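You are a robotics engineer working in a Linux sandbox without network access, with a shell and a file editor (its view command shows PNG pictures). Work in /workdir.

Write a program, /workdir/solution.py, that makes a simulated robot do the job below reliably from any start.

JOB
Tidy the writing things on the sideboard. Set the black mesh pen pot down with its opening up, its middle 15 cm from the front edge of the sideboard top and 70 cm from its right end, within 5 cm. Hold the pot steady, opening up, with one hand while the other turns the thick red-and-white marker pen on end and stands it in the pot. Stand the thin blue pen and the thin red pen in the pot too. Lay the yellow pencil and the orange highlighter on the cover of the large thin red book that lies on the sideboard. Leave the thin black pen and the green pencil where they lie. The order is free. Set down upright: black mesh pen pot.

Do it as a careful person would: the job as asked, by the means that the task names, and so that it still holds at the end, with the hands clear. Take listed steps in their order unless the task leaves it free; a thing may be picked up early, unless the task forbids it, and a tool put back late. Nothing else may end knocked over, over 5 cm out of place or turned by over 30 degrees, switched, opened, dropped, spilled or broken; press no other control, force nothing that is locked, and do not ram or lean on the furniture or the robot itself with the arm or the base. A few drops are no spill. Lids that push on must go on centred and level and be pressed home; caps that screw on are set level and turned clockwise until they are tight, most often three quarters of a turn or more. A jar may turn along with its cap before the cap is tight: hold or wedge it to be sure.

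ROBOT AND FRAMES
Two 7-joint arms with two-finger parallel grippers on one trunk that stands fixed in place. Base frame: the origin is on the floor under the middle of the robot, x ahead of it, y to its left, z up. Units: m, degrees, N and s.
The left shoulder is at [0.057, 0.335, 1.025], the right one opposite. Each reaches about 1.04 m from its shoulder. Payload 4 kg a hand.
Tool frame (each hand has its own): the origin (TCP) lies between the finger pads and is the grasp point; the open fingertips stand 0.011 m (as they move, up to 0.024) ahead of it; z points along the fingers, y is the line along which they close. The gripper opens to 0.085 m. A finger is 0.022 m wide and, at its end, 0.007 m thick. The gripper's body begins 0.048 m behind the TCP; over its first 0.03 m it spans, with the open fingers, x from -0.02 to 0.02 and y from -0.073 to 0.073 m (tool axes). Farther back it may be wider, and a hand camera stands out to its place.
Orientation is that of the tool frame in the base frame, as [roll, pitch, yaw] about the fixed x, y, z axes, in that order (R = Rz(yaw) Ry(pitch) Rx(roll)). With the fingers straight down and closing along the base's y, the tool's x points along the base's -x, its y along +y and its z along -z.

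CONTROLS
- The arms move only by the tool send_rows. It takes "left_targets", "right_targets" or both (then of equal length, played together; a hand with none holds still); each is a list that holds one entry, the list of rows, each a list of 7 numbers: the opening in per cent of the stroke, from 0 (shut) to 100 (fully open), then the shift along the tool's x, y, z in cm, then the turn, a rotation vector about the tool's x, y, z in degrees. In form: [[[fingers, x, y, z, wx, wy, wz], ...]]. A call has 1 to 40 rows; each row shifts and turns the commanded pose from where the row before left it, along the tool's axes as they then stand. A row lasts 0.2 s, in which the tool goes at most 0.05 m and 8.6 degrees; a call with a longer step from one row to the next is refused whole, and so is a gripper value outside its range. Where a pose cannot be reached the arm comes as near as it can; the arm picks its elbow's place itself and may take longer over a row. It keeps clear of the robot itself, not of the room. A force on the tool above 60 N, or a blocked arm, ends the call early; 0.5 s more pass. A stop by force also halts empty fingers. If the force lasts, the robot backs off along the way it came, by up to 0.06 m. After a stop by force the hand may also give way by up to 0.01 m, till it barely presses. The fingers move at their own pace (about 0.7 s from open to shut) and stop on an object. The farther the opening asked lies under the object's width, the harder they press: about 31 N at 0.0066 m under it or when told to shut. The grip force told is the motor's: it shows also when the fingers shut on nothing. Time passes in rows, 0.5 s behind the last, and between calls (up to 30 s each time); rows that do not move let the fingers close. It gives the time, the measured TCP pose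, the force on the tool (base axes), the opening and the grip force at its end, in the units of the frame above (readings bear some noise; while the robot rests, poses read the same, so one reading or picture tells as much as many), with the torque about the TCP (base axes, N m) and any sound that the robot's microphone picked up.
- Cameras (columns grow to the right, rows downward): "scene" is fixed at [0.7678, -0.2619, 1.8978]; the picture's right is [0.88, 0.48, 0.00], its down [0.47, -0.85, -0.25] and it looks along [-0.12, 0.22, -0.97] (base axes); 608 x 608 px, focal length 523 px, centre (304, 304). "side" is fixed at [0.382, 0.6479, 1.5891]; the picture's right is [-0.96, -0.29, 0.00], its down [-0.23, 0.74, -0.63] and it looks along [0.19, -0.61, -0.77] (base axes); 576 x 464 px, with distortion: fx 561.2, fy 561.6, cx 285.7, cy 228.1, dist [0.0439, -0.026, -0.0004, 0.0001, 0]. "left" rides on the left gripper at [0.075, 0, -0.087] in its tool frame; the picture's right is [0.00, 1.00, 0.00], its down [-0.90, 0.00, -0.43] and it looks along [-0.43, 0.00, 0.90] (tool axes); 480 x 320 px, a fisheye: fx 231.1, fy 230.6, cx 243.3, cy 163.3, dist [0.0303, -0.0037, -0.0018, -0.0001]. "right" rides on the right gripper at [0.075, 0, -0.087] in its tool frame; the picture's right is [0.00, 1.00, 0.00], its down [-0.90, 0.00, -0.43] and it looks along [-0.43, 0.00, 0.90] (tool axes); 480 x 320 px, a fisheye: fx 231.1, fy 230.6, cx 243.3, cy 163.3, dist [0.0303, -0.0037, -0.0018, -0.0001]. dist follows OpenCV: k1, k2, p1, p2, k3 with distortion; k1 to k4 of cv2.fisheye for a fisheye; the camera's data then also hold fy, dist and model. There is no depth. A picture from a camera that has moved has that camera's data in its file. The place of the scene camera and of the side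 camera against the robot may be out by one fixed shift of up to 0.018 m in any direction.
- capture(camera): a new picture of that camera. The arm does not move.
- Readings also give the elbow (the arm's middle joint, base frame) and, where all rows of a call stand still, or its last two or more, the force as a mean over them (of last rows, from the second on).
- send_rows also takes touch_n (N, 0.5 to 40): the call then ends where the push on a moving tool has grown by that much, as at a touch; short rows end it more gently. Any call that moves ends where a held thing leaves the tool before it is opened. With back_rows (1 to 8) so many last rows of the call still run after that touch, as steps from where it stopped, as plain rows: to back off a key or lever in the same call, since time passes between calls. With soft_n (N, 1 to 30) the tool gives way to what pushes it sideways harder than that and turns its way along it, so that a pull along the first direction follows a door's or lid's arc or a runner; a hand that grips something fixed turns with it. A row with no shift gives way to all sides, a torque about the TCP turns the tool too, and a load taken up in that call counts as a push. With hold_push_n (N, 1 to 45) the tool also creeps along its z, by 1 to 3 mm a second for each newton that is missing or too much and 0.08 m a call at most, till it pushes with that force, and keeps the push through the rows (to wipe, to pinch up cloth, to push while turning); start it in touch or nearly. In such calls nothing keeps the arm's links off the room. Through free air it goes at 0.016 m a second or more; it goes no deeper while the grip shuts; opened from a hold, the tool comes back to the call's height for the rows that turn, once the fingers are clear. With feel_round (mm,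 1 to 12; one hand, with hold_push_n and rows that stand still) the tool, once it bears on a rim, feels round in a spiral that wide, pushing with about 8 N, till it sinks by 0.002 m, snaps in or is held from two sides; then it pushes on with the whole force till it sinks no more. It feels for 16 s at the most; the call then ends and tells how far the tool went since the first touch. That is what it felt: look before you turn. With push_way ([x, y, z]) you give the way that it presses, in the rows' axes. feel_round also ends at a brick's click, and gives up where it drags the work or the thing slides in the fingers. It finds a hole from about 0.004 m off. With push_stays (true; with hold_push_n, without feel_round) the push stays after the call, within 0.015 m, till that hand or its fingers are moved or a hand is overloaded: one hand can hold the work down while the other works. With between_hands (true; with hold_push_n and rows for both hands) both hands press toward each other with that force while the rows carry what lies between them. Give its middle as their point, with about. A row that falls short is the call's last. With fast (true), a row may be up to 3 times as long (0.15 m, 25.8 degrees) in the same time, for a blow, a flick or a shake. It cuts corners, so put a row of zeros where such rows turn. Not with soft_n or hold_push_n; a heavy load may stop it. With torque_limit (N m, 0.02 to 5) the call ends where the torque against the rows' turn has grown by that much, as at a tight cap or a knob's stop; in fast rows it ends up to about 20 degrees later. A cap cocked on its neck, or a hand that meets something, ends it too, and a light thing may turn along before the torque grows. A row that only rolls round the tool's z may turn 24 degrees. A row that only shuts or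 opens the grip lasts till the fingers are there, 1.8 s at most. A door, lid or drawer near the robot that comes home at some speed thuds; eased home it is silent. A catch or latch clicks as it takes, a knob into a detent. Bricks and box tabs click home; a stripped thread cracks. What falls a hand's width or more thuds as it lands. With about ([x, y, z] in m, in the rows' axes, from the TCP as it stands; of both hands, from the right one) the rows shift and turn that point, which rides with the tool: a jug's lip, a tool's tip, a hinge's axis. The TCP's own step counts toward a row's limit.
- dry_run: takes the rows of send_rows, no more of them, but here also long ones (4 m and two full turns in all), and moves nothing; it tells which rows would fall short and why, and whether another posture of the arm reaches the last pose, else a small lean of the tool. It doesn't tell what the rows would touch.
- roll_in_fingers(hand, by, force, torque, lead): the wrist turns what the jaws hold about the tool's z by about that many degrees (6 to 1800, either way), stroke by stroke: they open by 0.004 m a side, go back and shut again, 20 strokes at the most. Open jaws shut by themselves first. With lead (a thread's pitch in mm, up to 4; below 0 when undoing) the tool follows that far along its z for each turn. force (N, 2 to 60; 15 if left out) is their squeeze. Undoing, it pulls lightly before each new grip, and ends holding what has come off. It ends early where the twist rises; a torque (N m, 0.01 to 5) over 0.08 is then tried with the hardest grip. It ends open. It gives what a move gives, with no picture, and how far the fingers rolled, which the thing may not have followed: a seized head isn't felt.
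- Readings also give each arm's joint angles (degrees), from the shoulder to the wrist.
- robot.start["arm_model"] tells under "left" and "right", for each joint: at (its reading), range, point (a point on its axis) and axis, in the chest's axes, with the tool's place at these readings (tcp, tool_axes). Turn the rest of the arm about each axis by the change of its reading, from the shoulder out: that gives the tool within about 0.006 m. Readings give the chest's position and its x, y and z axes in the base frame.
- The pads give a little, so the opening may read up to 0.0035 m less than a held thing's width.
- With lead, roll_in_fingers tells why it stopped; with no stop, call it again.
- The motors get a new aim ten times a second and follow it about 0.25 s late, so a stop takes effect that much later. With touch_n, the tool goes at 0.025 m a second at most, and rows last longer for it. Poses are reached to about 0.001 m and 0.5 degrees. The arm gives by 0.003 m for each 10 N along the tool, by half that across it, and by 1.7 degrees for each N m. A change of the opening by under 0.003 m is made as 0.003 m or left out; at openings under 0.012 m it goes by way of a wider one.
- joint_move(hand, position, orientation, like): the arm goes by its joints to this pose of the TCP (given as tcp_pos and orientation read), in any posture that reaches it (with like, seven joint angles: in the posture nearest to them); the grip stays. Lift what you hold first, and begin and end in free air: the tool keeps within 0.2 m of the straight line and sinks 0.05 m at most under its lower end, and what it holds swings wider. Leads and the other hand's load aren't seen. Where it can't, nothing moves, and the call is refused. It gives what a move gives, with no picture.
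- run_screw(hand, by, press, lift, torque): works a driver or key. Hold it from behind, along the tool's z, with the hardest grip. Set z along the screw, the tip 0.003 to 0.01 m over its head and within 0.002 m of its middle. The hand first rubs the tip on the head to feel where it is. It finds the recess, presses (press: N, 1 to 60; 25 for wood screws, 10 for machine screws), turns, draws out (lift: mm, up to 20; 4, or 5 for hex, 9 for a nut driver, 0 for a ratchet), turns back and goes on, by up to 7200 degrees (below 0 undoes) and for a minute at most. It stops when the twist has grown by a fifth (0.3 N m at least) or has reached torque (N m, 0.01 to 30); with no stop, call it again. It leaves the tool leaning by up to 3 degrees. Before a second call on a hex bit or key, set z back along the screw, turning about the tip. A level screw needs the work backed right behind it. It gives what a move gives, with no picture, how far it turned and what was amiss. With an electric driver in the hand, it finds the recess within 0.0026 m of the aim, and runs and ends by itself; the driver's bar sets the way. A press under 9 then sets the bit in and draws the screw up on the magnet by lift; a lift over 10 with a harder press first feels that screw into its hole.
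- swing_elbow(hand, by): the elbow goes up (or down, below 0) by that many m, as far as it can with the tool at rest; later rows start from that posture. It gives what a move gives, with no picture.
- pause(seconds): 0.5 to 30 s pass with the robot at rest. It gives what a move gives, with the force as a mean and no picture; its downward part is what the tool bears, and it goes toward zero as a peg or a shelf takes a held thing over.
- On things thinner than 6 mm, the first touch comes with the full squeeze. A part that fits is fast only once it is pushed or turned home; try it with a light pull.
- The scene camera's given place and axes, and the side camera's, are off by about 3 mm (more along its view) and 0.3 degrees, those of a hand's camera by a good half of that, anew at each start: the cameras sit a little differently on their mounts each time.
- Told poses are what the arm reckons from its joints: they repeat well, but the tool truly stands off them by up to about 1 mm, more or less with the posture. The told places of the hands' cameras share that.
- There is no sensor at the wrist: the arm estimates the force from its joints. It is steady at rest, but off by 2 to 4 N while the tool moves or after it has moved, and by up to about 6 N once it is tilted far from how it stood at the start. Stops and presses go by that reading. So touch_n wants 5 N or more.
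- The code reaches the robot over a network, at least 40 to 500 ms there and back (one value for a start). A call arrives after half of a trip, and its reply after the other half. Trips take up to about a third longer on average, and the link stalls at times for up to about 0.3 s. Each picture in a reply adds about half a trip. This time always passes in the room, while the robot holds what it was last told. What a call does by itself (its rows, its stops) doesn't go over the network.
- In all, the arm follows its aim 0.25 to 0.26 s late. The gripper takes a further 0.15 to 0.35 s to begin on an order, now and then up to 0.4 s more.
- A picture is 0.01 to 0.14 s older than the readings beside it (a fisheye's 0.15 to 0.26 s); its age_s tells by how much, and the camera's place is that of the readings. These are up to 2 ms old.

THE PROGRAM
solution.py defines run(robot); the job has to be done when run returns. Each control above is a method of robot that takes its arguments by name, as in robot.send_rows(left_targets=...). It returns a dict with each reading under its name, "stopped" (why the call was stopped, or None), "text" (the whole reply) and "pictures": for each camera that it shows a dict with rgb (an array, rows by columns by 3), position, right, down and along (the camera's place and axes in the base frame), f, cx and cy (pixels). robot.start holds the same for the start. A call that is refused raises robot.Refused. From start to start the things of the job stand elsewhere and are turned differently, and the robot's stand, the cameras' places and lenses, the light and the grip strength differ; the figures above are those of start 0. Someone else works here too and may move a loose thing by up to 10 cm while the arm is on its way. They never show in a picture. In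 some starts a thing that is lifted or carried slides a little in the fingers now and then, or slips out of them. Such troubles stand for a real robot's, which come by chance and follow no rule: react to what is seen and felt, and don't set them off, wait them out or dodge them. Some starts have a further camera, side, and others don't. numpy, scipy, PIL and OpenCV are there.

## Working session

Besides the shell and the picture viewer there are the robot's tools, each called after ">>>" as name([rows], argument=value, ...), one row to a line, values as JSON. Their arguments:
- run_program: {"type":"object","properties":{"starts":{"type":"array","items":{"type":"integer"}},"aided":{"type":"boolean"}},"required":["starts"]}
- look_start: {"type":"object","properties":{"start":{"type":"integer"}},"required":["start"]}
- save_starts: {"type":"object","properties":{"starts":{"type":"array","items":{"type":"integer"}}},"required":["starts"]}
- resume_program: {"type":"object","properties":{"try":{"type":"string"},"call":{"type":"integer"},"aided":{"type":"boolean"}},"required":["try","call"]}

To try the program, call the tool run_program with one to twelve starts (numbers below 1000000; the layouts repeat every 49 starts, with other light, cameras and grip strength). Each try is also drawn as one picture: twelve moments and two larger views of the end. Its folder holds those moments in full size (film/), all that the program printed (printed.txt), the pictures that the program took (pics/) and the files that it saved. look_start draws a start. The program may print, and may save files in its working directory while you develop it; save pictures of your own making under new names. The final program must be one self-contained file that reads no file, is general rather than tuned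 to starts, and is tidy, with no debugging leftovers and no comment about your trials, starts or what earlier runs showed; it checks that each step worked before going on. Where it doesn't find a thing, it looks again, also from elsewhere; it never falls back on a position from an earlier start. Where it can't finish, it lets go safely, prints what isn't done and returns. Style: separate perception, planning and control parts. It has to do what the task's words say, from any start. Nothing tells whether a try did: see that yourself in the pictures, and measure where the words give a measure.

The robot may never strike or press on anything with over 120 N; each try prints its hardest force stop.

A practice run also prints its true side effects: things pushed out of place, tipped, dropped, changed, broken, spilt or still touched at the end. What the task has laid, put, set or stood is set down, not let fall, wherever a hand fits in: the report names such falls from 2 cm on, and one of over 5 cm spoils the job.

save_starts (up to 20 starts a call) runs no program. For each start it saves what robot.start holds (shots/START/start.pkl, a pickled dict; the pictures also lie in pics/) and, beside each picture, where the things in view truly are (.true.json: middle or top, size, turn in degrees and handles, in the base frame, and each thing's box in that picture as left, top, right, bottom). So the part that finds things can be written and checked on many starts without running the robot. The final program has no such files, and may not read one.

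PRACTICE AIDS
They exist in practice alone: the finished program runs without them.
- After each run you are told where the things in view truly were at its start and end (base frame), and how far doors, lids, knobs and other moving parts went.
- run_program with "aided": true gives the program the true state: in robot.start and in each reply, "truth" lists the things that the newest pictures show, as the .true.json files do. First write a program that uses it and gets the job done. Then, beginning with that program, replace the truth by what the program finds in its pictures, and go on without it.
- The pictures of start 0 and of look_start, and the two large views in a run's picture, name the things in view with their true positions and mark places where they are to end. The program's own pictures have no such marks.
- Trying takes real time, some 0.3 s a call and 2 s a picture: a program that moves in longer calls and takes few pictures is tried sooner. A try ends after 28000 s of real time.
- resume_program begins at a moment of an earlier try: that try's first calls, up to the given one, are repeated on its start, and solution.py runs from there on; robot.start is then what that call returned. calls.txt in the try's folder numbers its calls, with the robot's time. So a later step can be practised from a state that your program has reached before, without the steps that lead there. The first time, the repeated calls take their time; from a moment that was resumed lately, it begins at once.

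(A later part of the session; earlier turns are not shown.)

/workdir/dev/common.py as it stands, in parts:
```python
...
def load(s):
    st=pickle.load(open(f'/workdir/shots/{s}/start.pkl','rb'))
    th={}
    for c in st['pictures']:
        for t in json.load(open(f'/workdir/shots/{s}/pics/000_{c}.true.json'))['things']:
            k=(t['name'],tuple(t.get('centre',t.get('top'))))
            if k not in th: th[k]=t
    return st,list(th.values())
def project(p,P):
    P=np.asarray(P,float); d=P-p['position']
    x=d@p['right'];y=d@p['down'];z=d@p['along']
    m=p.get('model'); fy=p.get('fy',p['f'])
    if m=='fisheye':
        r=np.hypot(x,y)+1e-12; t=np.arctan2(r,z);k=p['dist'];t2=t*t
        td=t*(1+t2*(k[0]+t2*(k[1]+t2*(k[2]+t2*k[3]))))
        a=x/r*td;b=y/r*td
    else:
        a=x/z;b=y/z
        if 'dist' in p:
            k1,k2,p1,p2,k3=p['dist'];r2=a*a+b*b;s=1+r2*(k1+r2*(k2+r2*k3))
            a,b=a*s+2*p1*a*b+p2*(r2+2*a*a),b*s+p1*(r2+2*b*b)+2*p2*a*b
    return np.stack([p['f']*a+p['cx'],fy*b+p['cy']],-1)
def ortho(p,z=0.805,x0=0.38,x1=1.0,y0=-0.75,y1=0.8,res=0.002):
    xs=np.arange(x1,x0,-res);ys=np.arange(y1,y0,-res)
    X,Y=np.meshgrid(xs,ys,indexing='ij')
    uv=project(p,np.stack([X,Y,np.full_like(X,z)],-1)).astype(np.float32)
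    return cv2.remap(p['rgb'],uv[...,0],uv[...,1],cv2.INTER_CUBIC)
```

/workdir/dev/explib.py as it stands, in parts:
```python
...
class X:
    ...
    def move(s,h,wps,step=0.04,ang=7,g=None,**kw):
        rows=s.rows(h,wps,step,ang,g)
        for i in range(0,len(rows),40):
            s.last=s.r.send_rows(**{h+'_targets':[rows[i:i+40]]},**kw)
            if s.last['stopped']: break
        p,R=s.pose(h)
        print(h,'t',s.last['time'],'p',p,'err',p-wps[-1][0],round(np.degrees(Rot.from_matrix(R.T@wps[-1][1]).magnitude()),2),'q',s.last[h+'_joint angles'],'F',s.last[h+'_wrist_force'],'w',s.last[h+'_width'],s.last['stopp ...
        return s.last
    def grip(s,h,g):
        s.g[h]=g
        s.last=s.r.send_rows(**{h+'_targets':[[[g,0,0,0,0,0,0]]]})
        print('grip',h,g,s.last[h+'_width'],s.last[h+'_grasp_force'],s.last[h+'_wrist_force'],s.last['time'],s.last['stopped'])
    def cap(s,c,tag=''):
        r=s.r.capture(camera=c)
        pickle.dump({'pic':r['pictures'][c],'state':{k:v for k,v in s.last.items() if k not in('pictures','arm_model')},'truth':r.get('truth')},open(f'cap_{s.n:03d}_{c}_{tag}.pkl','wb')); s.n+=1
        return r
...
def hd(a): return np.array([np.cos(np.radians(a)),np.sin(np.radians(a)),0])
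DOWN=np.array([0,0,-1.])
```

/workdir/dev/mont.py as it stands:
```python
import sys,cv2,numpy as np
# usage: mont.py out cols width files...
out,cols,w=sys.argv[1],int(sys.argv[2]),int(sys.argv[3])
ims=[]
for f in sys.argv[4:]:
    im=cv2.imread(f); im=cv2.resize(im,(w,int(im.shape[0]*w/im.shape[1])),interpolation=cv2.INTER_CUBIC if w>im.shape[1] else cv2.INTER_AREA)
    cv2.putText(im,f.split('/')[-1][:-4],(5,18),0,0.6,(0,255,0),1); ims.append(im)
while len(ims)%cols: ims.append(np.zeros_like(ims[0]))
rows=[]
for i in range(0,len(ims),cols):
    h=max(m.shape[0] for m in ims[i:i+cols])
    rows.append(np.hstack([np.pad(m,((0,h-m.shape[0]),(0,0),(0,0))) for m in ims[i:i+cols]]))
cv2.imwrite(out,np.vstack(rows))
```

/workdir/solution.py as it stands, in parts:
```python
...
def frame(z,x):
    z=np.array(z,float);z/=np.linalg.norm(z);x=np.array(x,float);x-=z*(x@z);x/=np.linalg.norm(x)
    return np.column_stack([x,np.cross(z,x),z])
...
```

View /workdir/dev/v.png

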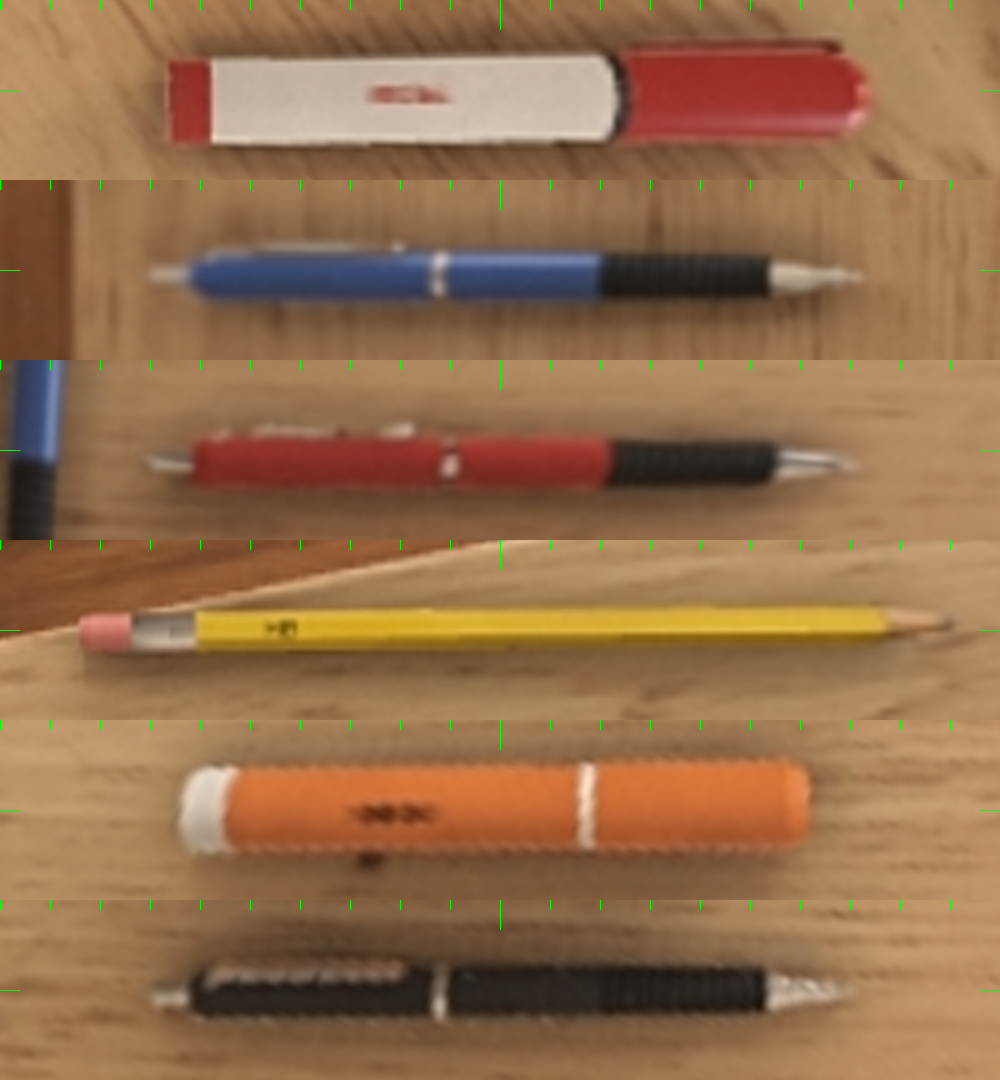

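```bash
cd /workdir; mkdir -p src
cat > src/00_head.py <<'E'
"""Tidy the writing things on the sideboard.

The file has four parts: geometry and the robot's shape, perception, planning and control.
Lengths are in metres, angles in degrees, and places in the robot's base frame.
"""
import itertools
from dataclasses import dataclass, field, replace

import cv2
import numpy as np
from scipy.optimize import least_squares
from scipy.spatial.transform import Rotation

# ======================================================================================
# The job and the shapes of its things
# ======================================================================================

POT_FROM_FRONT = 0.15
POT_FROM_RIGHT = 0.70

POT_RADIUS = 0.040
POT_INNER_RADIUS = 0.0365
POT_HEIGHT = 0.098
POT_FLOOR = 0.004
BOOK_SIZE = (0.20, 0.26)
BOOK_TOP = 0.022
PLANT_HEIGHT = 0.25


@dataclass(frozen=True)
class Kind:
    """A pen-shaped thing. Its bands are (colour, from, to) along the axis, measured from the middle."""
    length: float
    radius: float
    bands: tuple


def ballpoint(colour):
    return Kind(0.142, 0.005, ((colour, -0.062, 0.020), ("dark", 0.020, 0.054)))


def pencil(colour):
    return Kind(0.172, 0.004, ((colour, -0.063, 0.074),))


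KINDS = {
    "marker": Kind(0.135, 0.0085, (("white", -0.059, 0.020), ("red", 0.023, 0.066), ("red", -0.0675, -0.059))),
    "blue pen": ballpoint("blue"),
    "red pen": ballpoint("red"),
    "black pen": Kind(0.142, 0.005, (("dark", -0.062, 0.054),)),
    "yellow pencil": pencil("yellow"),
    "green pencil": pencil("green"),
    "highlighter": Kind(0.122, 0.0085, (("orange", -0.054, 0.061), ("white", -0.061, -0.054))),
}
FOR_THE_BOOK = ("yellow pencil", "highlighter")
FOR_THE_POT = ("marker", "blue pen", "red pen")
HANDS = ("left", "right")

E
cat > src/20_perception.py <<'E'
# ======================================================================================
# Perception
# ======================================================================================

# Colours relative to the sideboard's wood, as log ratios: (brightness, red / green, green / blue).
COLOURS = {
    "red": (-0.70, 0.95, -0.30),
    "blue": (-0.44, -0.55, -0.80),
    "yellow": (-0.16, -0.05, 0.80),
    "orange": (-0.17, 0.37, 0.28),
    "white": (0.28, -0.18, -0.26),
    "dark": (-1.20, -0.14, -0.26),
    "green": (-0.75, -0.62, 0.35),
}
COLOUR_WEIGHTS = np.array([0.5, 1.0, 1.0], np.float32)
UNSEEN_SCORE = 0.25


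class View:
    """A picture with its camera model, the part that the robot hides, and maps of the colours sought."""

    def __init__(self, picture, shift=(0.0, 0.0, 0.0)):
        self.rgb = np.asarray(picture["rgb"])
        self.position = np.asarray(picture["position"], float) + shift
        self.axes = np.array([picture["right"], picture["down"], picture["along"]], float)
        self.focal = np.array([picture["f"], picture.get("fy", picture["f"])], float)
        self.centre = np.array([picture["cx"], picture["cy"]], float) - 0.5
        self.fisheye = picture.get("model") == "fisheye"
        self.dist = picture.get("dist")
        self.log_rgb = np.log(self.rgb.astype(np.float32) + 12)
        self.clear = np.ones(self.rgb.shape[:2], np.float32)
        if self.fisheye:
            rows, cols = np.indices(self.clear.shape)
            off_axis = np.hypot(cols - self.centre[0], rows - self.centre[1]) / self.focal[0]
            self.clear[off_axis > 1.08] = 0
        self.wood = None
        self._maps = {}

    def project(self, points):
        local = (np.asarray(points) - self.position) @ self.axes.T
        xy, depth = local[..., :2], local[..., 2:]
        if self.fisheye:
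            radius = np.linalg.norm(xy, axis=-1, keepdims=True) + 1e-9
            angle = np.arctan2(radius, depth)
            xy = xy / radius * angle * np.polyval([*self.dist[::-1], 1.0], np.minimum(angle, 1.3) ** 2)
        else:
            xy = xy / np.maximum(depth, 1e-3)
            if self.dist is not None:
                k1, k2, p1, p2, k3 = self.dist
                r2 = np.minimum((xy ** 2).sum(-1, keepdims=True), 1.5)
                tangential = np.array([p2, p1])
                xy = xy * (np.polyval([k3, k2, k1, 1.0], r2) + 2 * (xy @ tangential)[..., None]) + r2 * tangential
        return (xy * self.focal + self.centre).astype(np.float32)

    @staticmethod
    def read(layer, pixels):
        """The layer's values at the pixels; zero outside the picture."""
        flat = pixels.reshape(-1, 2)
        padded = np.pad(flat, ((0, -len(flat) % 1024), (0, 0))).reshape(-1, 1024, 2)
        values = cv2.remap(layer, padded, None, cv2.INTER_LINEAR)
        return values.reshape(-1, *layer.shape[2:])[:len(flat)].reshape(pixels.shape[:-1] + layer.shape[2:])

    def hide(self, centres, radii):
        """Mark what lies behind these spheres as unseen."""
        rays = centres - self.position
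        distances = np.linalg.norm(rays, axis=1)
        ahead = (rays @ self.axes[2] > 0.3 * distances) & (distances > 1.3 * radii)
        for (u, v), size in zip(self.project(centres[ahead]), radii[ahead] / distances[ahead]):
            cv2.circle(self.clear, (int(u), int(v)), int(1.1 * size * self.focal[0]) + 1, 0, -1)

    def balance(self, wood_points, fallback=None):
        """Take the colour of the wood from these points, so that light and colour cast drop out."""
        pixels = self.project(wood_points)
        samples = self.read(self.log_rgb, pixels)[self.read(self.clear, pixels) > 0.99]
        woody = (np.abs(samples[:, 0] - samples[:, 1] - 0.25) < 0.25) & (samples[:, 1] - samples[:, 2] > 0.12)
        samples = samples[woody & (samples[:, 1] > 4.0)]
        if len(samples) >= 30:
            self.wood = np.median(samples, axis=0)
        else:
            self.wood = np.median(self.log_rgb, axis=(0, 1)) if fallback is None else fallback
        ratio = self.log_rgb - self.wood
        self.tone = np.dstack([ratio.mean(2), ratio[..., 0] - ratio[..., 1], ratio[..., 1] - ratio[..., 2]])
        self._maps = {}

    def colour_map(self, name):
        """From 0 to 1, how much each pixel has that colour; mixtures with wood count in part."""
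        if name not in self._maps:
            target = np.array(COLOURS[name], np.float32) * COLOUR_WEIGHTS
            size = float(np.linalg.norm(target))
            tone = self.tone * COLOUR_WEIGHTS
            along = tone @ (target / size)
            across = np.maximum((tone ** 2).sum(2) - along ** 2, 0)
            spread = 0.07 + 0.33 * np.maximum(along, 0)
            self._maps[name] = np.clip((along / size - 0.15) / 0.7, 0, 1) * np.exp(-(across / spread ** 2) ** 2)
        return self._maps[name]

    def from_above(self, layer, grid):
        """The layer resampled on a grid of points, and which of them are in sight."""
        pixels = self.project(grid)
        return self.read(layer, pixels), self.read(self.clear, pixels) > 0.99


def plane_grid(low, high, z, step):
    xs, ys = np.meshgrid(np.arange(low[0], high[0], step), np.arange(low[1], high[1], step), indexing="ij")
    return np.dstack([xs, ys, np.full_like(xs, z)])


def disc(size):
    return cv2.getStructuringElement(cv2.MORPH_ELLIPSE, (size, size))


def peaks(layer, spacing, threshold, most):
    """Indices of the strongest places of a layer, one at most in each block of spacing x spacing cells."""
    rows, cols = (n // spacing for n in layer.shape)
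    blocks = layer[:rows * spacing, :cols * spacing].reshape(rows, spacing, cols, spacing).swapaxes(1, 2)
    blocks = blocks.reshape(rows * cols, spacing * spacing)
    order = np.argsort(-blocks.max(1))[:most]
    order = order[blocks[order].max(1) > threshold]
    inner = blocks[order].argmax(1)
    return order // cols * spacing + inner // spacing, order % cols * spacing + inner % spacing


def climb(score, starts, steps, rounds=12):
    """Pattern search from several starts at once; gives the best parameters and their score."""
    best = np.array(starts, float)
    count, size = best.shape
    moves = np.array(sorted(itertools.product((0, -1, 1), repeat=size), key=np.count_nonzero)) * steps
    scale = np.ones(count)
    for _ in range(rounds):
        trials = best[:, None] + moves * scale[:, None, None]
        scores = score(trials.reshape(-1, size)).reshape(count, -1)
        choice = scores.argmax(1)
        best = trials[np.arange(count), choice]
        scale[choice == 0] *= 0.5
    winner = scores.max(1).argmax()
    return best[winner], float(scores[winner].max())


def rod_score(view, kind, centres, axes, flanks=1.0):
    """How well a thing of this kind, at each of the poses given, explains the picture (1 at best)."""
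    sideways = unit(np.cross(axes, centres - view.position))[:, None, None]
    offsets = np.array([-0.55, 0, 0.55, -1, 1]) * kind.radius + [0, 0, 0, -0.0045, 0.0045]
    total, weights = 0.0, 0.0
    for colour, start, end in kind.bands:
        count = max(2, int((end - start) / 0.005))
        along = start + (np.arange(count) + 0.5) / count * (end - start)
        points = centres[:, None, None] + along[:, None, None] * axes[:, None, None] + offsets[:, None] * sideways
        pixels = view.project(points)
        value, seen = view.read(view.colour_map(colour), pixels), view.read(view.clear, pixels)
        contrast = value[..., :3].mean(-1) - flanks * (value * seen)[..., 3:].mean(-1)
        band = (contrast * seen[..., 1] + UNSEEN_SCORE * (1 - seen[..., 1])).mean(-1)
        total = total + (end - start) * np.log(np.maximum(band, 0) + 0.1)
        weights += end - start
    return np.exp(total / weights) - 0.1


def find_lying(view, name, low, high, surface):
    """The best match for a thing that lies at the height of the surface, between the corners given."""
    kind = KINDS[name]
    colour, start, end = kind.bands[0]
    z = surface + kind.radius
    grid = plane_grid(low, high, z, 0.002)
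    layer, seen = view.from_above(view.colour_map(colour), grid)
    layer = cv2.morphologyEx(cv2.GaussianBlur(layer * seen, (0, 0), 1.2), cv2.MORPH_TOPHAT, disc(15))
    seeds = grid[peaks(layer, 5, 0.15, 150)]
    if not len(seeds):
        return None, 0.0

    def pose(p):
        axes = heading(p[..., 2])
        return np.stack([p[..., 0], p[..., 1], z + 0 * p[..., 0]], -1) - (start + end) / 2 * axes, axes

    def score(p):
        return rod_score(view, kind, *pose(p))

    turns = np.arange(0, 360, 5.0)
    trials = np.column_stack([np.repeat(seeds[:, :2], len(turns), 0), np.tile(turns, len(seeds))])
    best, quality = climb(score, trials[np.argsort(-score(trials))[:12]], (0.003, 0.003, 2.5))
    return Rod(name, *pose(best)), quality


def pot_score(view, feet):
    """How well an upright pot with the middle of its foot at each of these places explains the picture."""
    radial = heading(np.arange(0, 360, 7.5))
    darkness = np.clip(-view.tone[..., 0] - 0.25, 0, 0.9) / 0.9 * (view.tone[..., 1] < 0.3)

    def dark(points):
        pixels = view.project(points)
        seen = view.read(view.clear, pixels)
        return view.read(darkness, pixels) * seen + UNSEEN_SCORE * (1 - seen)

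    rim = feet[:, None] + (POT_RADIUS - 0.001) * radial + (POT_HEIGHT - 0.003) * UP
    aside = 0.0055 * unit(np.cross(np.cross(UP, radial), rim - view.position))
    rim_contrast = (dark(rim) - (dark(rim + aside) + dark(rim - aside)) / 2).mean(1)
    floor = feet[:, None] + POT_FLOOR * UP
    inside = np.mean([dark(floor + r * radial).mean(1) for r in (0.015, 0.028, 0.036)], axis=0)
    outside = dark(floor + (POT_RADIUS + 0.008) * radial).mean(1)
    return rim_contrast + 0.5 * (inside - outside)


def find_pot(view, low, high, surface):
    grid = plane_grid(low, high, surface, 0.004)
    layer, seen = view.from_above(view.colour_map("dark"), grid)
    seeds = grid[peaks(cv2.blur(layer * seen, (13, 13)), 3, 0.3, 40)]
    if not len(seeds):
        return None, 0.0

    def score(p):
        return pot_score(view, np.column_stack([p, np.full(len(p), surface)]))

    around = plane_grid((-0.008, -0.008), (0.009, 0.009), 0, 0.004).reshape(-1, 3)
    trials = (seeds[:, None] + around).reshape(-1, 3)[:, :2]
    best, quality = climb(score, trials[np.argsort(-score(trials))[:5]], (0.002, 0.002), 8)
    return np.array([*best, surface]), quality


def find_book(view, low, high, surface):
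    """The red cover, if all of it is in sight."""
    step = 0.003
    grid = plane_grid(low, high, surface + BOOK_TOP, step)
    tone, seen = view.from_above(view.tone, grid)
    red = ((tone[..., 1] > 0.25) & (tone[..., 2] < 0.0) & seen).astype(np.uint8)
    red = cv2.morphologyEx(cv2.morphologyEx(red, cv2.MORPH_CLOSE, disc(3)), cv2.MORPH_OPEN, disc(9))
    count, labels, stats, _ = cv2.connectedComponentsWithStats(cv2.dilate(red, disc(11)))
    if count < 2:
        return None
    cells = np.argwhere((labels == 1 + stats[1:, cv2.CC_STAT_AREA].argmax()) & (red > 0))
    middle, size, turn = cv2.minAreaRect(cells.astype(np.float32))
    if np.abs(np.sort(size) * step - BOOK_SIZE).max() > 0.022:
        return None
    centre = grid[0, 0] + np.array([*middle, 0]) * step
    return Book(centre, heading(turn if size[0] > size[1] else turn + 90))


def find_plant(view, low, high, surface):
    """Places over which leaves stand."""
    grid = plane_grid(low, high, surface + 0.6 * PLANT_HEIGHT, 0.004)
    tone, seen = view.from_above(view.tone, grid)
    leaves = ((tone[..., 1] < -0.35) & (tone[..., 2] > -0.15) & (tone[..., 0] < -0.4) & seen).astype(np.uint8)
    leaves = cv2.morphologyEx(leaves, cv2.MORPH_OPEN, disc(5))
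    return grid[::5, ::5][leaves[::5, ::5] > 0][:, :2]


def find_edge(view, inside, outward, span, reach):
    """Where the wood ends on the way outward from a point on it, as a coordinate along that way."""
    step = 0.002
    distances = np.arange(0, reach, step)
    lanes = np.linspace(-span, span, 121)[:, None, None] * np.cross(UP, outward)
    tone, seen = view.from_above(view.tone, inside + lanes + distances[:, None] * outward)
    tone = cv2.GaussianBlur(tone, (5, 1), 1.0)
    enough = seen.sum(0) >= 15
    if not enough.any():
        return None
    profile = np.full((len(distances), 3), np.nan)
    profile[enough] = np.nanmedian(np.where(seen[..., None], tone, np.nan)[:, enough], axis=0)
    change = np.nan_to_num(np.linalg.norm((profile[4:] - profile[:-4]) * (0.7, 1.5, 1.0), axis=1))
    before = np.nan_to_num(np.linalg.norm(profile[:-4] * (0.3, 1.5, 1.0), axis=1), nan=1.0)
    strong = np.flatnonzero((change > 0.16) & (before < 0.2))
    if not len(strong):
        return None
    first = strong[0] + change[strong[0]:strong[0] + 8].argmax()
    return float(inside @ outward + (first + 2) * step)


def camera_shift(position, seen, true):
    """The shift of a camera that moves the places where it saw things to their true places."""
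    seen, true = np.array(seen), np.array(true)

    def misfit(shift):
        stretch = 1 + shift[2] / (position[2] - seen[:, 2:])
        moved = position[:2] + shift[:2] + (seen[:, :2] - position[:2]) * stretch
        return np.append((moved - true[:, :2]).ravel(), 0.1 * shift)

    return least_squares(misfit, np.zeros(3), loss="soft_l1", f_scale=0.003).x

E
cat > dev/ptest.py <<'E'
import sys; sys.path.insert(0,'/workdir/dev')
from common import load
import pickle,time
exec(open('/workdir/src/00_head.py').read())
UP=np.array([0,0,1.])
def unit(v): return v/(np.linalg.norm(v,axis=-1,keepdims=True)+1e-12)
def heading(a): a=np.radians(a); return np.stack([np.cos(a),np.sin(a),0*a],-1)
@dataclass
class Rod: name:str; centre:np.ndarray; axis:np.ndarray
@dataclass
class Book: centre:np.ndarray; axis:np.ndarray
exec(open('/workdir/src/20_perception.py').read())
np.set_printoptions(precision=3,suppress=True,linewidth=200)
def truth(th):
    top=np.array([t for t in th if t['name']=='sideboard top'][0]['top'])
    T={}
    for t in th:
        n={'marker pen':'marker','highlighter':'highlighter','pen pot':'pot'}.get(t['name'])
        if t['name']=='pen' and t['centre'][0]<top[0]+0.1: n='red pen' if 'blue pen' in T else 'blue pen'
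        if t['name']=='pencil' and t['centre'][1]<top[1]+0.25: n='yellow pencil'
        if t['name']=='paperback' and t['size'][0]<0.011: n='book'
        if n: T[n]=(np.array(t['centre']),t['yaw'])
    T['black pen']=(top+[0.159,-0.088,0.005],-90);T['green pencil']=(top+[0.142,0.3,0.004],-90)
    return top,T
if __name__=='__main__':
  stats={}
  for s in range(int(sys.argv[1]),int(sys.argv[2])):
    st,th=load(s); top,T=truth(th); t0=time.time()
    v=View(st['pictures']['scene']); v.balance(plane_grid((0.56,-0.2),(0.83,0.4),0.8,0.01))
    ins=np.array([0.68,0.1,0.8])
    fr=-find_edge(v,ins,np.array([-1.,0,0]),0.3,0.4); bk=find_edge(v,ins,np.array([1.,0,0]),0.3,0.4)
    low,high=(fr-0.01,top[1]-0.7),(bk,top[1]+0.7)
    F={n:find_lying(v,n,low,high,0.8) for n in KINDS}
    pot,pq=find_pot(v,low,high,0.8); book=find_book(v,low,high,0.8)
    ns=['marker','blue pen','red pen','yellow pencil','highlighter']
    sh=camera_shift(v.position,[F[n][0].centre for n in ns],[T[n][0] for n in ns])
    def corr(p): return v.position[:2]+sh[:2]+(p[:2]-v.position[:2])*(1+sh[2]/(v.position[2]-p[2]))
    o=f"{s:2d} sh{np.round(sh*1000).astype(int)} e {1000*(corr(np.array([fr,0.1,0.8]))[0]-top[0]):.0f} {1000*(corr(np.array([bk,0.1,0.8]))[0]-top[0]):.0f}"
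    for n,(r,q) in F.items():
        if r is None: o+=f' {n[:3]}:none'; continue
        e=np.linalg.norm(corr(r.centre)-T[n][0][:2])*1000; a=(np.degrees(np.arctan2(r.axis[1],r.axis[0]))-T[n][1]+180)%360-180
        o+=f" {n[:3]}:{q:.2f},{e:.0f},{a:.0f}"
        if e<10:
            for c,a0,a1 in KINDS[n].bands:
                P=r.centre+np.linspace(a0+0.003,a1-0.003,15)[:,None]*r.axis
                stats.setdefault((n,c,a0),[]).append(np.median(v.read(v.tone,v.project(P)),0))
    o+=f" pot:{pq:.2f},{np.linalg.norm(corr(pot)-T['pot'][0][:2])*1000:.0f}"
    o+=" book:"+('none' if book is None else f"{np.linalg.norm(corr(book.centre)-T['book'][0][:2])*1000:.0f},{np.degrees(np.arctan2(book.axis[1],book.axis[0]))%180:.0f}")
    print(o,f'{time.time()-t0:.1f}s')
  for k,a in stats.items(): print(k,np.mean(a,0),np.std(a,0))
E
python3 dev/ptest.py 0 40
```

```text
 0 sh[-6  2 -8] e -210 211 mar:0.86,0,-1 blu:0.57,1,-1 red:0.47,2,1 bla:0.60,1,-1 yel:0.65,1,-1 gre:0.56,3,-0 hig:0.82,1,-1 pot:0.78,1 book:2,93 1.1s
 1 sh[-3 -7 -1] e -213 211 mar:0.70,3,0 blu:0.47,3,0 red:0.21,315,173 bla:0.55,394,-178 yel:0.45,13,-179 gre:0.37,5,1 hig:0.74,2,1 pot:0.61,3 book:4,94 0.9s
 2 sh[ -6   3 -11] e -209 213 mar:0.73,1,0 blu:0.58,2,-0 red:0.35,2,-1 bla:0.50,14,-0 yel:0.47,9,-180 gre:0.62,9,-180 hig:0.65,3,0 pot:0.58,1 book:3,94 1.0s
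 3 sh[  0  -6 -17] e -209 212 mar:0.78,2,-1 blu:0.64,1,-1 red:0.57,2,-0 bla:0.66,13,-1 yel:0.63,2,-0 gre:0.49,1,-0 hig:0.81,0,-1 pot:0.65,0 book:3,94 0.9s
 4 sh[ 10   3 -10] e -211 211 mar:0.83,2,0 blu:0.65,2,-2 red:0.61,1,1 bla:0.69,15,-180 yel:0.75,9,-180 gre:0.51,10,-180 hig:0.71,1,-1 pot:0.81,3 book:1,94 0.9s
 5 sh[ 0 -3  3] e -212 215 mar:0.77,2,-0 blu:0.72,0,-2 red:0.48,1,-1 bla:0.72,16,-1 yel:0.76,7,179 gre:0.64,10,180 hig:0.76,4,-0 pot:0.66,2 book:6,93 0.8s
 6 sh[  1  -2 -21] e -211 211 mar:0.81,1,-0 blu:0.62,0,-2 red:0.44,1,-1 bla:0.72,5,179 yel:0.62,1,-1 gre:0.50,1,0 hig:0.80,1,0 pot:0.64,1 book:1,94 1.0s
 7 sh[ -6   4 -34] e -206 211 mar:0.81,5,-1 blu:0.79,1,-0 red:0.62,1,-1 bla:0.63,11,178 yel:0.66,7,-179 gre:0.66,12,180 hig:0.85,1,0 pot:0.72,2 book:7,94 0.9s
 8 sh[-2 -3 -6] e -222 212 mar:0.73,1,-1 blu:0.60,1,-1 red:0.41,4,-1 bla:0.49,20,178 yel:0.52,10,180 gre:0.60,2,-0 hig:0.73,0,0 pot:0.68,3 book:2,93 1.0s
 9 sh[-5 -9 -7] e -213 211 mar:0.85,2,-0 blu:0.83,1,-1 red:0.67,1,-1 bla:0.77,13,-2 yel:0.54,10,-180 gre:0.75,1,0 hig:0.72,0,-0 pot:0.73,1 book:2,94 1.0s
10 sh[  2  -2 -19] e -207 216 mar:0.79,3,-0 blu:0.85,1,0 red:0.60,2,-1 bla:0.80,13,-1 yel:0.79,8,180 gre:0.70,1,0 hig:0.86,2,0 pot:0.72,3 book:4,94 0.9s
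11 sh[ -6  -2 -17] e -211 212 mar:0.80,3,-0 blu:0.78,2,1 red:0.70,2,-1 bla:0.81,13,-1 yel:0.62,11,-180 gre:0.73,12,-180 hig:0.81,2,-0 pot:0.57,2 book:1,94 0.9s
12 sh[  3  -7 -12] e -208 213 mar:0.88,1,-0 blu:0.83,1,-0 red:0.73,2,0 bla:0.72,20,178 yel:0.71,11,-180 gre:0.47,12,180 hig:0.84,2,-0 pot:0.62,4 book:2,94 0.9s
13 sh[  0  -5 -17] e -213 209 mar:0.78,2,-2 blu:0.70,1,-1 red:0.52,3,-2 bla:0.66,22,-1 yel:0.52,3,-1 gre:0.61,12,180 hig:0.76,1,-0 pot:0.64,0 book:4,94 1.0s
14 sh[  5   3 -16] e -210 209 mar:0.79,2,-0 blu:0.70,2,-1 red:0.58,1,-2 bla:0.78,4,-0 yel:0.66,12,-180 gre:0.69,13,-180 hig:0.76,1,1 pot:0.57,0 book:2,94 0.9s
15 sh[  2  -8 -15] e -212 208 mar:0.73,4,0 blu:0.58,1,-1 red:0.40,3,-1 bla:0.38,12,178 yel:0.34,10,180 gre:0.58,12,180 hig:0.65,3,2 pot:0.47,2 book:2,94 1.0s
16 sh[ -1   5 -19] e -210 211 mar:0.68,3,0 blu:0.54,2,-2 red:0.49,2,1 bla:0.62,10,-1 yel:0.74,1,-0 gre:0.53,0,-0 hig:0.56,2,-1 pot:0.66,2 book:1,94 1.0s
17 sh[-5  2 -4] e -210 210 mar:0.81,0,0 blu:0.74,1,-2 red:0.55,1,-1 bla:0.69,3,-1 yel:0.68,1,0 gre:0.71,12,180 hig:0.72,0,-1 pot:0.59,0 book:2,93 1.0s
18 sh[  8   5 -14] e -209 213 mar:0.76,2,-1 blu:0.74,1,-2 red:0.54,1,-1 bla:0.75,11,-180 yel:0.70,9,180 gre:0.61,1,0 hig:0.78,3,-0 pot:0.70,2 book:3,94 1.0s
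19 sh[  1   1 -21] e -210 210 mar:0.83,1,1 blu:0.83,1,-1 red:0.64,2,-1 bla:0.86,12,179 yel:0.63,9,180 gre:0.37,37,0 hig:0.89,1,0 pot:0.64,2 book:2,94 0.9s
20 sh[ -1  -3 -15] e -214 208 mar:0.68,2,-2 blu:0.65,1,-2 red:0.57,3,-0 bla:0.67,2,-2 yel:0.62,11,-180 gre:0.51,9,180 hig:0.76,1,1 pot:0.73,1 book:3,94 1.0s
21 sh[ -3   0 -15] e -210 212 mar:0.83,2,-1 blu:0.80,1,-1 red:0.62,2,-0 bla:0.74,20,178 yel:0.73,0,0 gre:0.54,1,0 hig:0.81,2,-0 pot:0.64,2 book:1,94 0.9s
22 sh[ 1 -4 -9] e -209 211 mar:0.81,1,-0 blu:0.81,2,-0 red:0.62,2,0 bla:0.66,17,-1 yel:0.47,2,1 gre:0.72,11,-180 hig:0.74,2,-0 pot:0.65,1 book:3,94 0.9s
23 sh[  5  -7 -17] e -210 212 mar:0.79,1,0 blu:0.72,2,-2 red:0.63,2,0 bla:0.81,20,179 yel:0.70,2,-1 gre:0.58,10,180 hig:0.83,1,0 pot:0.74,1 book:1,94 1.0s
24 sh[ -5   4 -13] e -210 210 mar:0.82,3,-1 blu:0.62,2,-2 red:0.49,3,1 bla:0.63,11,-180 yel:0.59,10,-180 gre:0.41,10,180 hig:0.61,2,-0 pot:0.74,3 book:2,94 0.9s
25 sh[  3   1 -17] e -211 213 mar:0.74,2,-1 blu:0.60,1,-2 red:0.48,1,-0 bla:0.72,11,-1 yel:0.64,1,-0 gre:0.72,383,-74 hig:0.82,2,0 pot:0.75,0 book:1,94 1.0s
26 sh[  3  -7 -14] e -210 211 mar:0.77,2,-0 blu:0.62,1,-1 red:0.52,1,-1 bla:0.67,12,-0 yel:0.72,1,-0 gre:0.55,0,-0 hig:0.79,1,-0 pot:0.67,1 book:2,94 1.1s
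27 sh[  0  -1 -18] e -237 209 mar:0.84,2,-0 blu:0.80,0,-1 red:0.73,3,0 bla:0.73,10,179 yel:0.66,2,1 gre:0.79,11,-180 hig:0.57,2,1 pot:0.69,0 book:2,94 1.0s
28 sh[ -1  -1 -13] e -211 212 mar:0.83,1,-0 blu:0.82,1,1 red:0.69,1,-0 bla:0.72,10,-1 yel:0.50,2,1 gre:0.82,1,0 hig:0.75,1,0 pot:0.63,2 book:1,94 0.9s
29 sh[ -3  -1 -12] e -210 212 mar:0.75,3,0 blu:0.66,0,-1 red:0.49,1,-1 bla:0.76,16,179 yel:0.75,2,-0 gre:0.68,1,0 hig:0.81,2,-1 pot:0.60,0 book:1,93 0.9s
30 sh[  5  -1 -22] e -209 211 mar:0.72,1,-1 blu:0.58,0,-1 red:0.36,3,-3 bla:0.52,17,-0 yel:0.64,1,-0 gre:0.52,10,180 hig:0.62,1,-0 pot:0.77,1 book:4,94 1.0s
31 sh[  1   2 -23] e -210 211 mar:0.77,2,-0 blu:0.70,0,-1 red:0.52,1,-2 bla:0.74,14,-0 yel:0.72,1,-0 gre:0.65,1,-0 hig:0.79,1,1 pot:0.59,1 book:1,94 0.9s
32 sh[  1  -5 -16] e -207 215 mar:0.81,2,-1 blu:0.76,1,-1 red:0.56,2,-2 bla:0.81,5,180 yel:0.76,2,-0 gre:0.47,12,180 hig:0.84,1,-1 pot:0.66,2 book:1,94 0.8s
33 sh[-4  5 -9] e -214 207 mar:0.83,3,0 blu:0.76,2,-2 red:0.60,3,0 bla:0.67,3,178 yel:0.47,5,-2 gre:0.59,350,-114 hig:0.79,1,0 pot:0.79,1 book:2,94 1.0s
34 sh[  6  -3 -14] e -209 212 mar:0.74,2,-3 blu:0.58,2,-2 red:0.40,4,-3 bla:0.67,12,179 yel:0.35,10,177 gre:0.44,13,180 hig:0.65,2,-2 pot:0.72,3 book:1,93 0.9s
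35 sh[  2  11 -19] e -209 214 mar:0.86,1,0 blu:0.86,1,-0 red:0.74,1,-1 bla:0.74,24,-1 yel:0.63,1,0 gre:0.81,10,-180 hig:0.91,1,-1 pot:0.66,2 book:2,94 0.9s
36 sh[ -3  -6 -14] e -209 212 mar:0.77,3,-0 blu:0.72,0,-2 red:0.54,1,-1 bla:0.60,18,-179 yel:0.57,0,-0 gre:0.71,1,-0 hig:0.70,3,-0 pot:0.71,1 book:1,94 1.0s
37 sh[  4  -7 -12] e -210 211 mar:0.83,1,-0 blu:0.80,1,0 red:0.59,1,-0 bla:0.74,23,-1 yel:0.53,2,0 gre:0.74,11,-180 hig:0.85,2,1 pot:0.59,1 book:3,94 0.8s
38 sh[  1  -1 -18] e -236 208 mar:0.74,2,-1 blu:0.64,0,-1 red:0.51,2,-1 bla:0.65,10,-2 yel:0.83,11,-180 gre:0.58,10,180 hig:0.63,1,-1 pot:0.69,1 book:1,94 1.1s
39 sh[  2 -10  -9] e -212 213 mar:0.80,3,0 blu:0.82,2,-1 red:0.64,1,-0 bla:0.80,20,-1 yel:0.78,8,-179 gre:0.80,11,180 hig:0.85,1,-0 pot:0.60,2 book:1,94 0.9s
('marker', 'white', -0.059) [ 0.319 -0.181 -0.238] [0.102 0.015 0.02 ]
('marker', 'red', 0.023) [-0.508  0.694 -0.199] [0.098 0.025 0.023]
('marker', 'red', -0.0675) [-0.565  0.546 -0.16 ] [0.113 0.077 0.036]
('blue pen', 'blue', -0.062) [-0.399 -0.388 -0.662] [0.066 0.058 0.043]
('blue pen', 'dark', 0.02) [-1.019 -0.131 -0.21 ] [0.093 0.052 0.063]
('red pen', 'red', -0.062) [-0.529  0.606 -0.184] [0.068 0.058 0.02 ]
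('red pen', 'dark', 0.02) [-1.08  -0.115 -0.191] [0.095 0.056 0.064]
('black pen', 'dark', -0.062) [-1.075 -0.109 -0.181] [0.031 0.024 0.02 ]
('yellow pencil', 'yellow', -0.063) [-0.096 -0.032  0.569] [0.078 0.012 0.078]
('green pencil', 'green', -0.063) [-0.478 -0.439  0.132] [0.059 0.065 0.033]
('highlighter', 'orange', -0.054) [-0.216  0.332  0.204] [0.065 0.014 0.02 ]
('highlighter', 'white', -0.061) [ 0.295 -0.154 -0.222] [0.074 0.016 0.017]
```

```bash
cd /workdir; cat dev/explib.py > solution.py; cat >> solution.py <<'E'
def tilt(az,pitch):
    d=hd(az); a=np.radians(pitch)
    return frame(d*np.cos(a)+DOWN*np.sin(a),[0,0,1]+d*0.5 if pitch>80 else [0,0,1])
def tr(r):
    for t in r.get('truth',[]):
        if t['name'] in('pen pot','marker pen','pen') and t['centre'][0]<0.8: print('   ',t['name'],t['centre'],t['yaw'],t['tilt'],t['foot_top_z'])
def run(robot):
    x=X(robot)
    x.last=robot.joint_move(hand='right',position=[0.55,-0.2,1.0],orientation=[180,0,0],like=[0,30,0,60,0,90,0])
    x.last=robot.joint_move(hand='left',position=[0.45,0.3,1.1],orientation=[180,0,0],like=[0,30,0,60,0,90,0])
    x.move('right',[([0.55,-0.2,0.98],frame(DOWN,hd(0)))],g=100)
    x.move('left',[([0.55,0.2,1.05],frame(DOWN,hd(-90))),([0.55,0.12,1.02],tilt(-90,-5))])
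    x.cap('left','shape')
    x.move('right',[([0.55,-0.2,0.98],frame(DOWN,hd(90)))],g=100)
    x.cap('left','shape')
    x.grip('right',20)
    x.cap('left','shape')
    x.move('left',[([0.55,0.2,1.05],frame(DOWN,hd(-90))),([0.45,0.3,1.1],frame(DOWN,hd(0)))])
    # marker by its near end
    pot=np.array([0.72,0.192,0.8])
    def stand(h,c,yaw,L,r,hold,a,az,lean,entry,gopen,via):
        d=hd(yaw); a_=np.radians(a)
        Q=frame(DOWN*np.cos(a_)+d*np.sin(a_),-d)
        G=np.array(c)-d*(L/2-hold)
        ahead=0.0238-(r-0.0005-0.011*np.sin(a_))/np.cos(a_)
        P=G-Q[:,2]*ahead
        x.move(h,[(P+[0,0,0.1],frame(DOWN,hd(via))),(P+[0,0,0.09],Q)],g=gopen); x.cap(h,'hover')
        x.move(h,[(P+[0,0,0.012],Q)])
        x.move(h,[(P+[0,0,-0.008],Q)],step=0.003,touch_n=5)
        p,_=x.pose(h); print('touch at',p[2]-P[2])
        x.move(h,[(p+[0,0,0.0005],Q)]); x.grip(h,0)
        p,Q=x.pose(h); tipT=Q.T@(np.array(c)+d*L/2-p); axT=Q.T@d
        x.move(h,[(p+[0,0,0.04],Q)],step=0.015); tr(x.cap(h,'held'))
        Q1=Rot.from_rotvec([0,0,np.radians(az+180-yaw)]).as_matrix()@Q
        Q2=tilt(az,a+lean); ax=Q2@axT
        tip=pot+entry+[0,0,0.004]
        x.move(h,[(tip-ax*0.12-Q2@tipT-hd(az)*0.08,Q1),(tip-ax*0.12-Q2@tipT,Q2)],step=0.03,ang=6)
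        tr(x.cap(h,'above')); x.cap('side')
        x.move(h,[(tip-ax*0.015-Q2@tipT,Q2)],step=0.015)
        x.move(h,[(tip+ax*0.01-Q2@tipT,Q2)],step=0.002,touch_n=5)
        p,Q=x.pose(h); print('tip at',p+Q@tipT-pot)
        tr(x.cap(h,'in'))
        x.grip(h,gopen); tr(x.cap(h,'let'))
        x.move(h,[(p-Q[:,2]*0.05+[0,0,0.04],Q)],step=0.015); tr(x.cap(h,'after'))
        x.move(h,[(p-hd(az)*0.1+[0,0,0.16],frame(DOWN,hd(az)))])
    stand('right',[0.595,-0.038,0.8085],38,0.135,0.0085,0.02,20,50,10,-hd(50)*0.012,42,130)
    x.move('right',[([0.4,-0.3,1.1],frame(DOWN,hd(0)))])
    stand('left',[0.583,0.27,0.805],87,0.142,0.005,0.028,15,-40,10,-hd(50)*0.021,30,-50)
    x.cap('scene'); x.cap('left','top')
E
```

```text
(no output)
```

>>> run_program(starts=[0], aided=true)

```text
start 0: the program ran to its end; ended at 114 s after 52 calls; force stops 0; side effects: none; picture: runs/006_start0/film.png
truly, at the start (base frame, m): pen pot middle [0.72, 0.192, 0.849], turned -90.0 degrees; sideboard top top [0.688, 0.07, 0.8], turned -90.0 degrees; marker pen middle [0.595, -0.038, 0.809], turned -142.0 degrees; pen middle [0.57, 0.362, 0.805], turned 0.0 degrees; pen middle [0.583, 0.27, 0.805], turned -93.0 degrees; pencil middle [0.496, -0.138, 0.804], turned -79.0 degrees; paperback middle [0.68, -0.35, 0.817], turned -63.0 degrees; highlighter middle [0.807, 0.0, 0.808], turned -88.0 degrees
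truly, at the end (base frame, m): pen pot middle [0.755, 0.287, 0.849], turned -73.0 degrees; sideboard top top [0.688, 0.07, 0.8], turned -90.0 degrees; marker pen middle [0.718, 0.188, 0.809], turned -128.0 degrees; pen middle [0.57, 0.362, 0.805], turned 0.0 degrees; pen middle [0.77, 0.122, 0.805], turned -41.0 degrees; pencil middle [0.496, -0.138, 0.804], turned -79.0 degrees; paperback middle [0.68, -0.35, 0.817], turned -63.0 degrees; highlighter middle [0.807, 0.0, 0.808], turned -88.0 degrees; pencil middle [0.83, 0.37, 0.804], turned -90.0 degrees; paperback middle [0.68, -0.35, 0.806], turned 76.0 degrees; pen middle [0.847, -0.018, 0.805], turned -90.0 degrees
truly, parts that move: top sideboard drawer slides from 0 (shut) to 308 (open) mm: 0 at the start, 0 to 0 on the way, 0 at the end
ar along as the tool got
touch at -0.00043604416180764716
left t 89.5 p [0.5804 0.2215 0.8259] err [ 0.0002  0.0001 -0.0005] 0.35 q [4.5, 49.7, -28.5, 81.1, 39.3, 65.6, 46.9] F [1.7, 0.8, -1.5] w 0.0259 None
grip left 0 0.0092 30.1 [1.5, 0.8, -1.4] 91.2 None
left t 92.7 p [0.5805 0.2214 0.8665] err [0.     0.     0.0001] 0.14 q [4.0, 46.6, -29.6, 78.8, 37.2, 70.3, 49.6] F [1.6, 1.3, -0.7] w 0.0092 None
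    pen pot [0.755, 0.287, 0.849] -73.0 0 [0.8, 0.898]
    marker pen [0.718, 0.188, 0.809] -128.0 179 [0.799, 0.818]
    pen [0.57, 0.362, 0.805] 0.0 0 [0.8, 0.81]
    pen [0.583, 0.27, 0.845] -94.0 0 [0.84, 0.85]
left t 96.8 p [0.6485 0.2145 1.0228] err [-0.0725  0.0526 -0.021 ] 79.87 q [16.1, 59.2, 9.3, 15.7, 0.7, 117.5, 35.6] F [0.5, 1.2, 0.6] w 0.0092 None
    pen pot [0.755, 0.287, 0.849] -73.0 0 [0.8, 0.898]
    marker pen [0.718, 0.188, 0.809] -128.0 179 [0.799, 0.818]
    pen [0.57, 0.362, 0.805] 0.0 0 [0.8, 0.81]
    pen [0.614, 0.249, 1.001] -47.0 1 [0.995, 1.006]
left t 101.9 p [0.7074 0.1746 0.9419] err [-0.0002  0.0006  0.0016] 0.2 q [-43.3, 68.8, -73.0, 107.6, -31.1, -17.0, 97.5] F [0.4, -0.2, -2.2] w 0.0092 None
left t 103.7 p [0.7078 0.1745 0.9385] err [ 0.0034 -0.0024  0.0228] 0.22 q [-43.1, 69.1, -72.8, 107.6, -30.6, -17.2, 97.3] F [1.9, -0.4, 1.1] w 0.0092 stopped in row 4 (left hand): the force on the tool changed by as much as was asked; the commanded pose now lies on the row's line, as far along as the tool got
tip at [-0.0114 -0.017   0.0169]
    pen pot [0.755, 0.287, 0.849] -73.0 0 [0.8, 0.898]
    marker pen [0.718, 0.188, 0.808] -128.0 179 [0.799, 0.818]
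    pen [0.57, 0.362, 0.805] 0.0 0 [0.8, 0.81]
    pen [0.717, 0.166, 0.887] -44.0 80 [0.816, 0.958]
grip left 30 0.0259 0.1 [1.7, -0.8, 0.0] 105.8 None
    pen pot [0.755, 0.287, 0.849] -73.0 0 [0.8, 0.898]
    marker pen [0.718, 0.188, 0.809] -128.0 179 [0.799, 0.818]
    pen [0.57, 0.362, 0.805] 0.0 0 [0.8, 0.81]
    pen [0.77, 0.122, 0.805] -41.0 18 [0.798, 0.811]
left t 108.5 p [0.6722 0.2039 1.    ] err [-0.0008  0.0004  0.0003] 0.1 q [-50.6, 57.8, -74.5, 111.8, -34.7, -10.1, 93.5] F [3.1, -0.5, -0.2] w 0.0259 None
    pen pot [0.755, 0.287, 0.849] -73.0 0 [0.8, 0.898]
    marker pen [0.718, 0.188, 0.809] -128.0 179 [0.799, 0.818]
    pen [0.57, 0.362, 0.805] 0.0 0 [0.8, 0.81]
    pen [0.77, 0.122, 0.805] -41.0 18 [0.798, 0.811]
left t 113.0 p [0.6321 0.2389 1.0962] err [ 0.0009  0.0001 -0.0023] 0.0 q [7.3, 40.1, -4.8, 39.2, 3.2, 100.7, 29.6] F [0.7, 0.0, 0.1] w 0.0259 None
```

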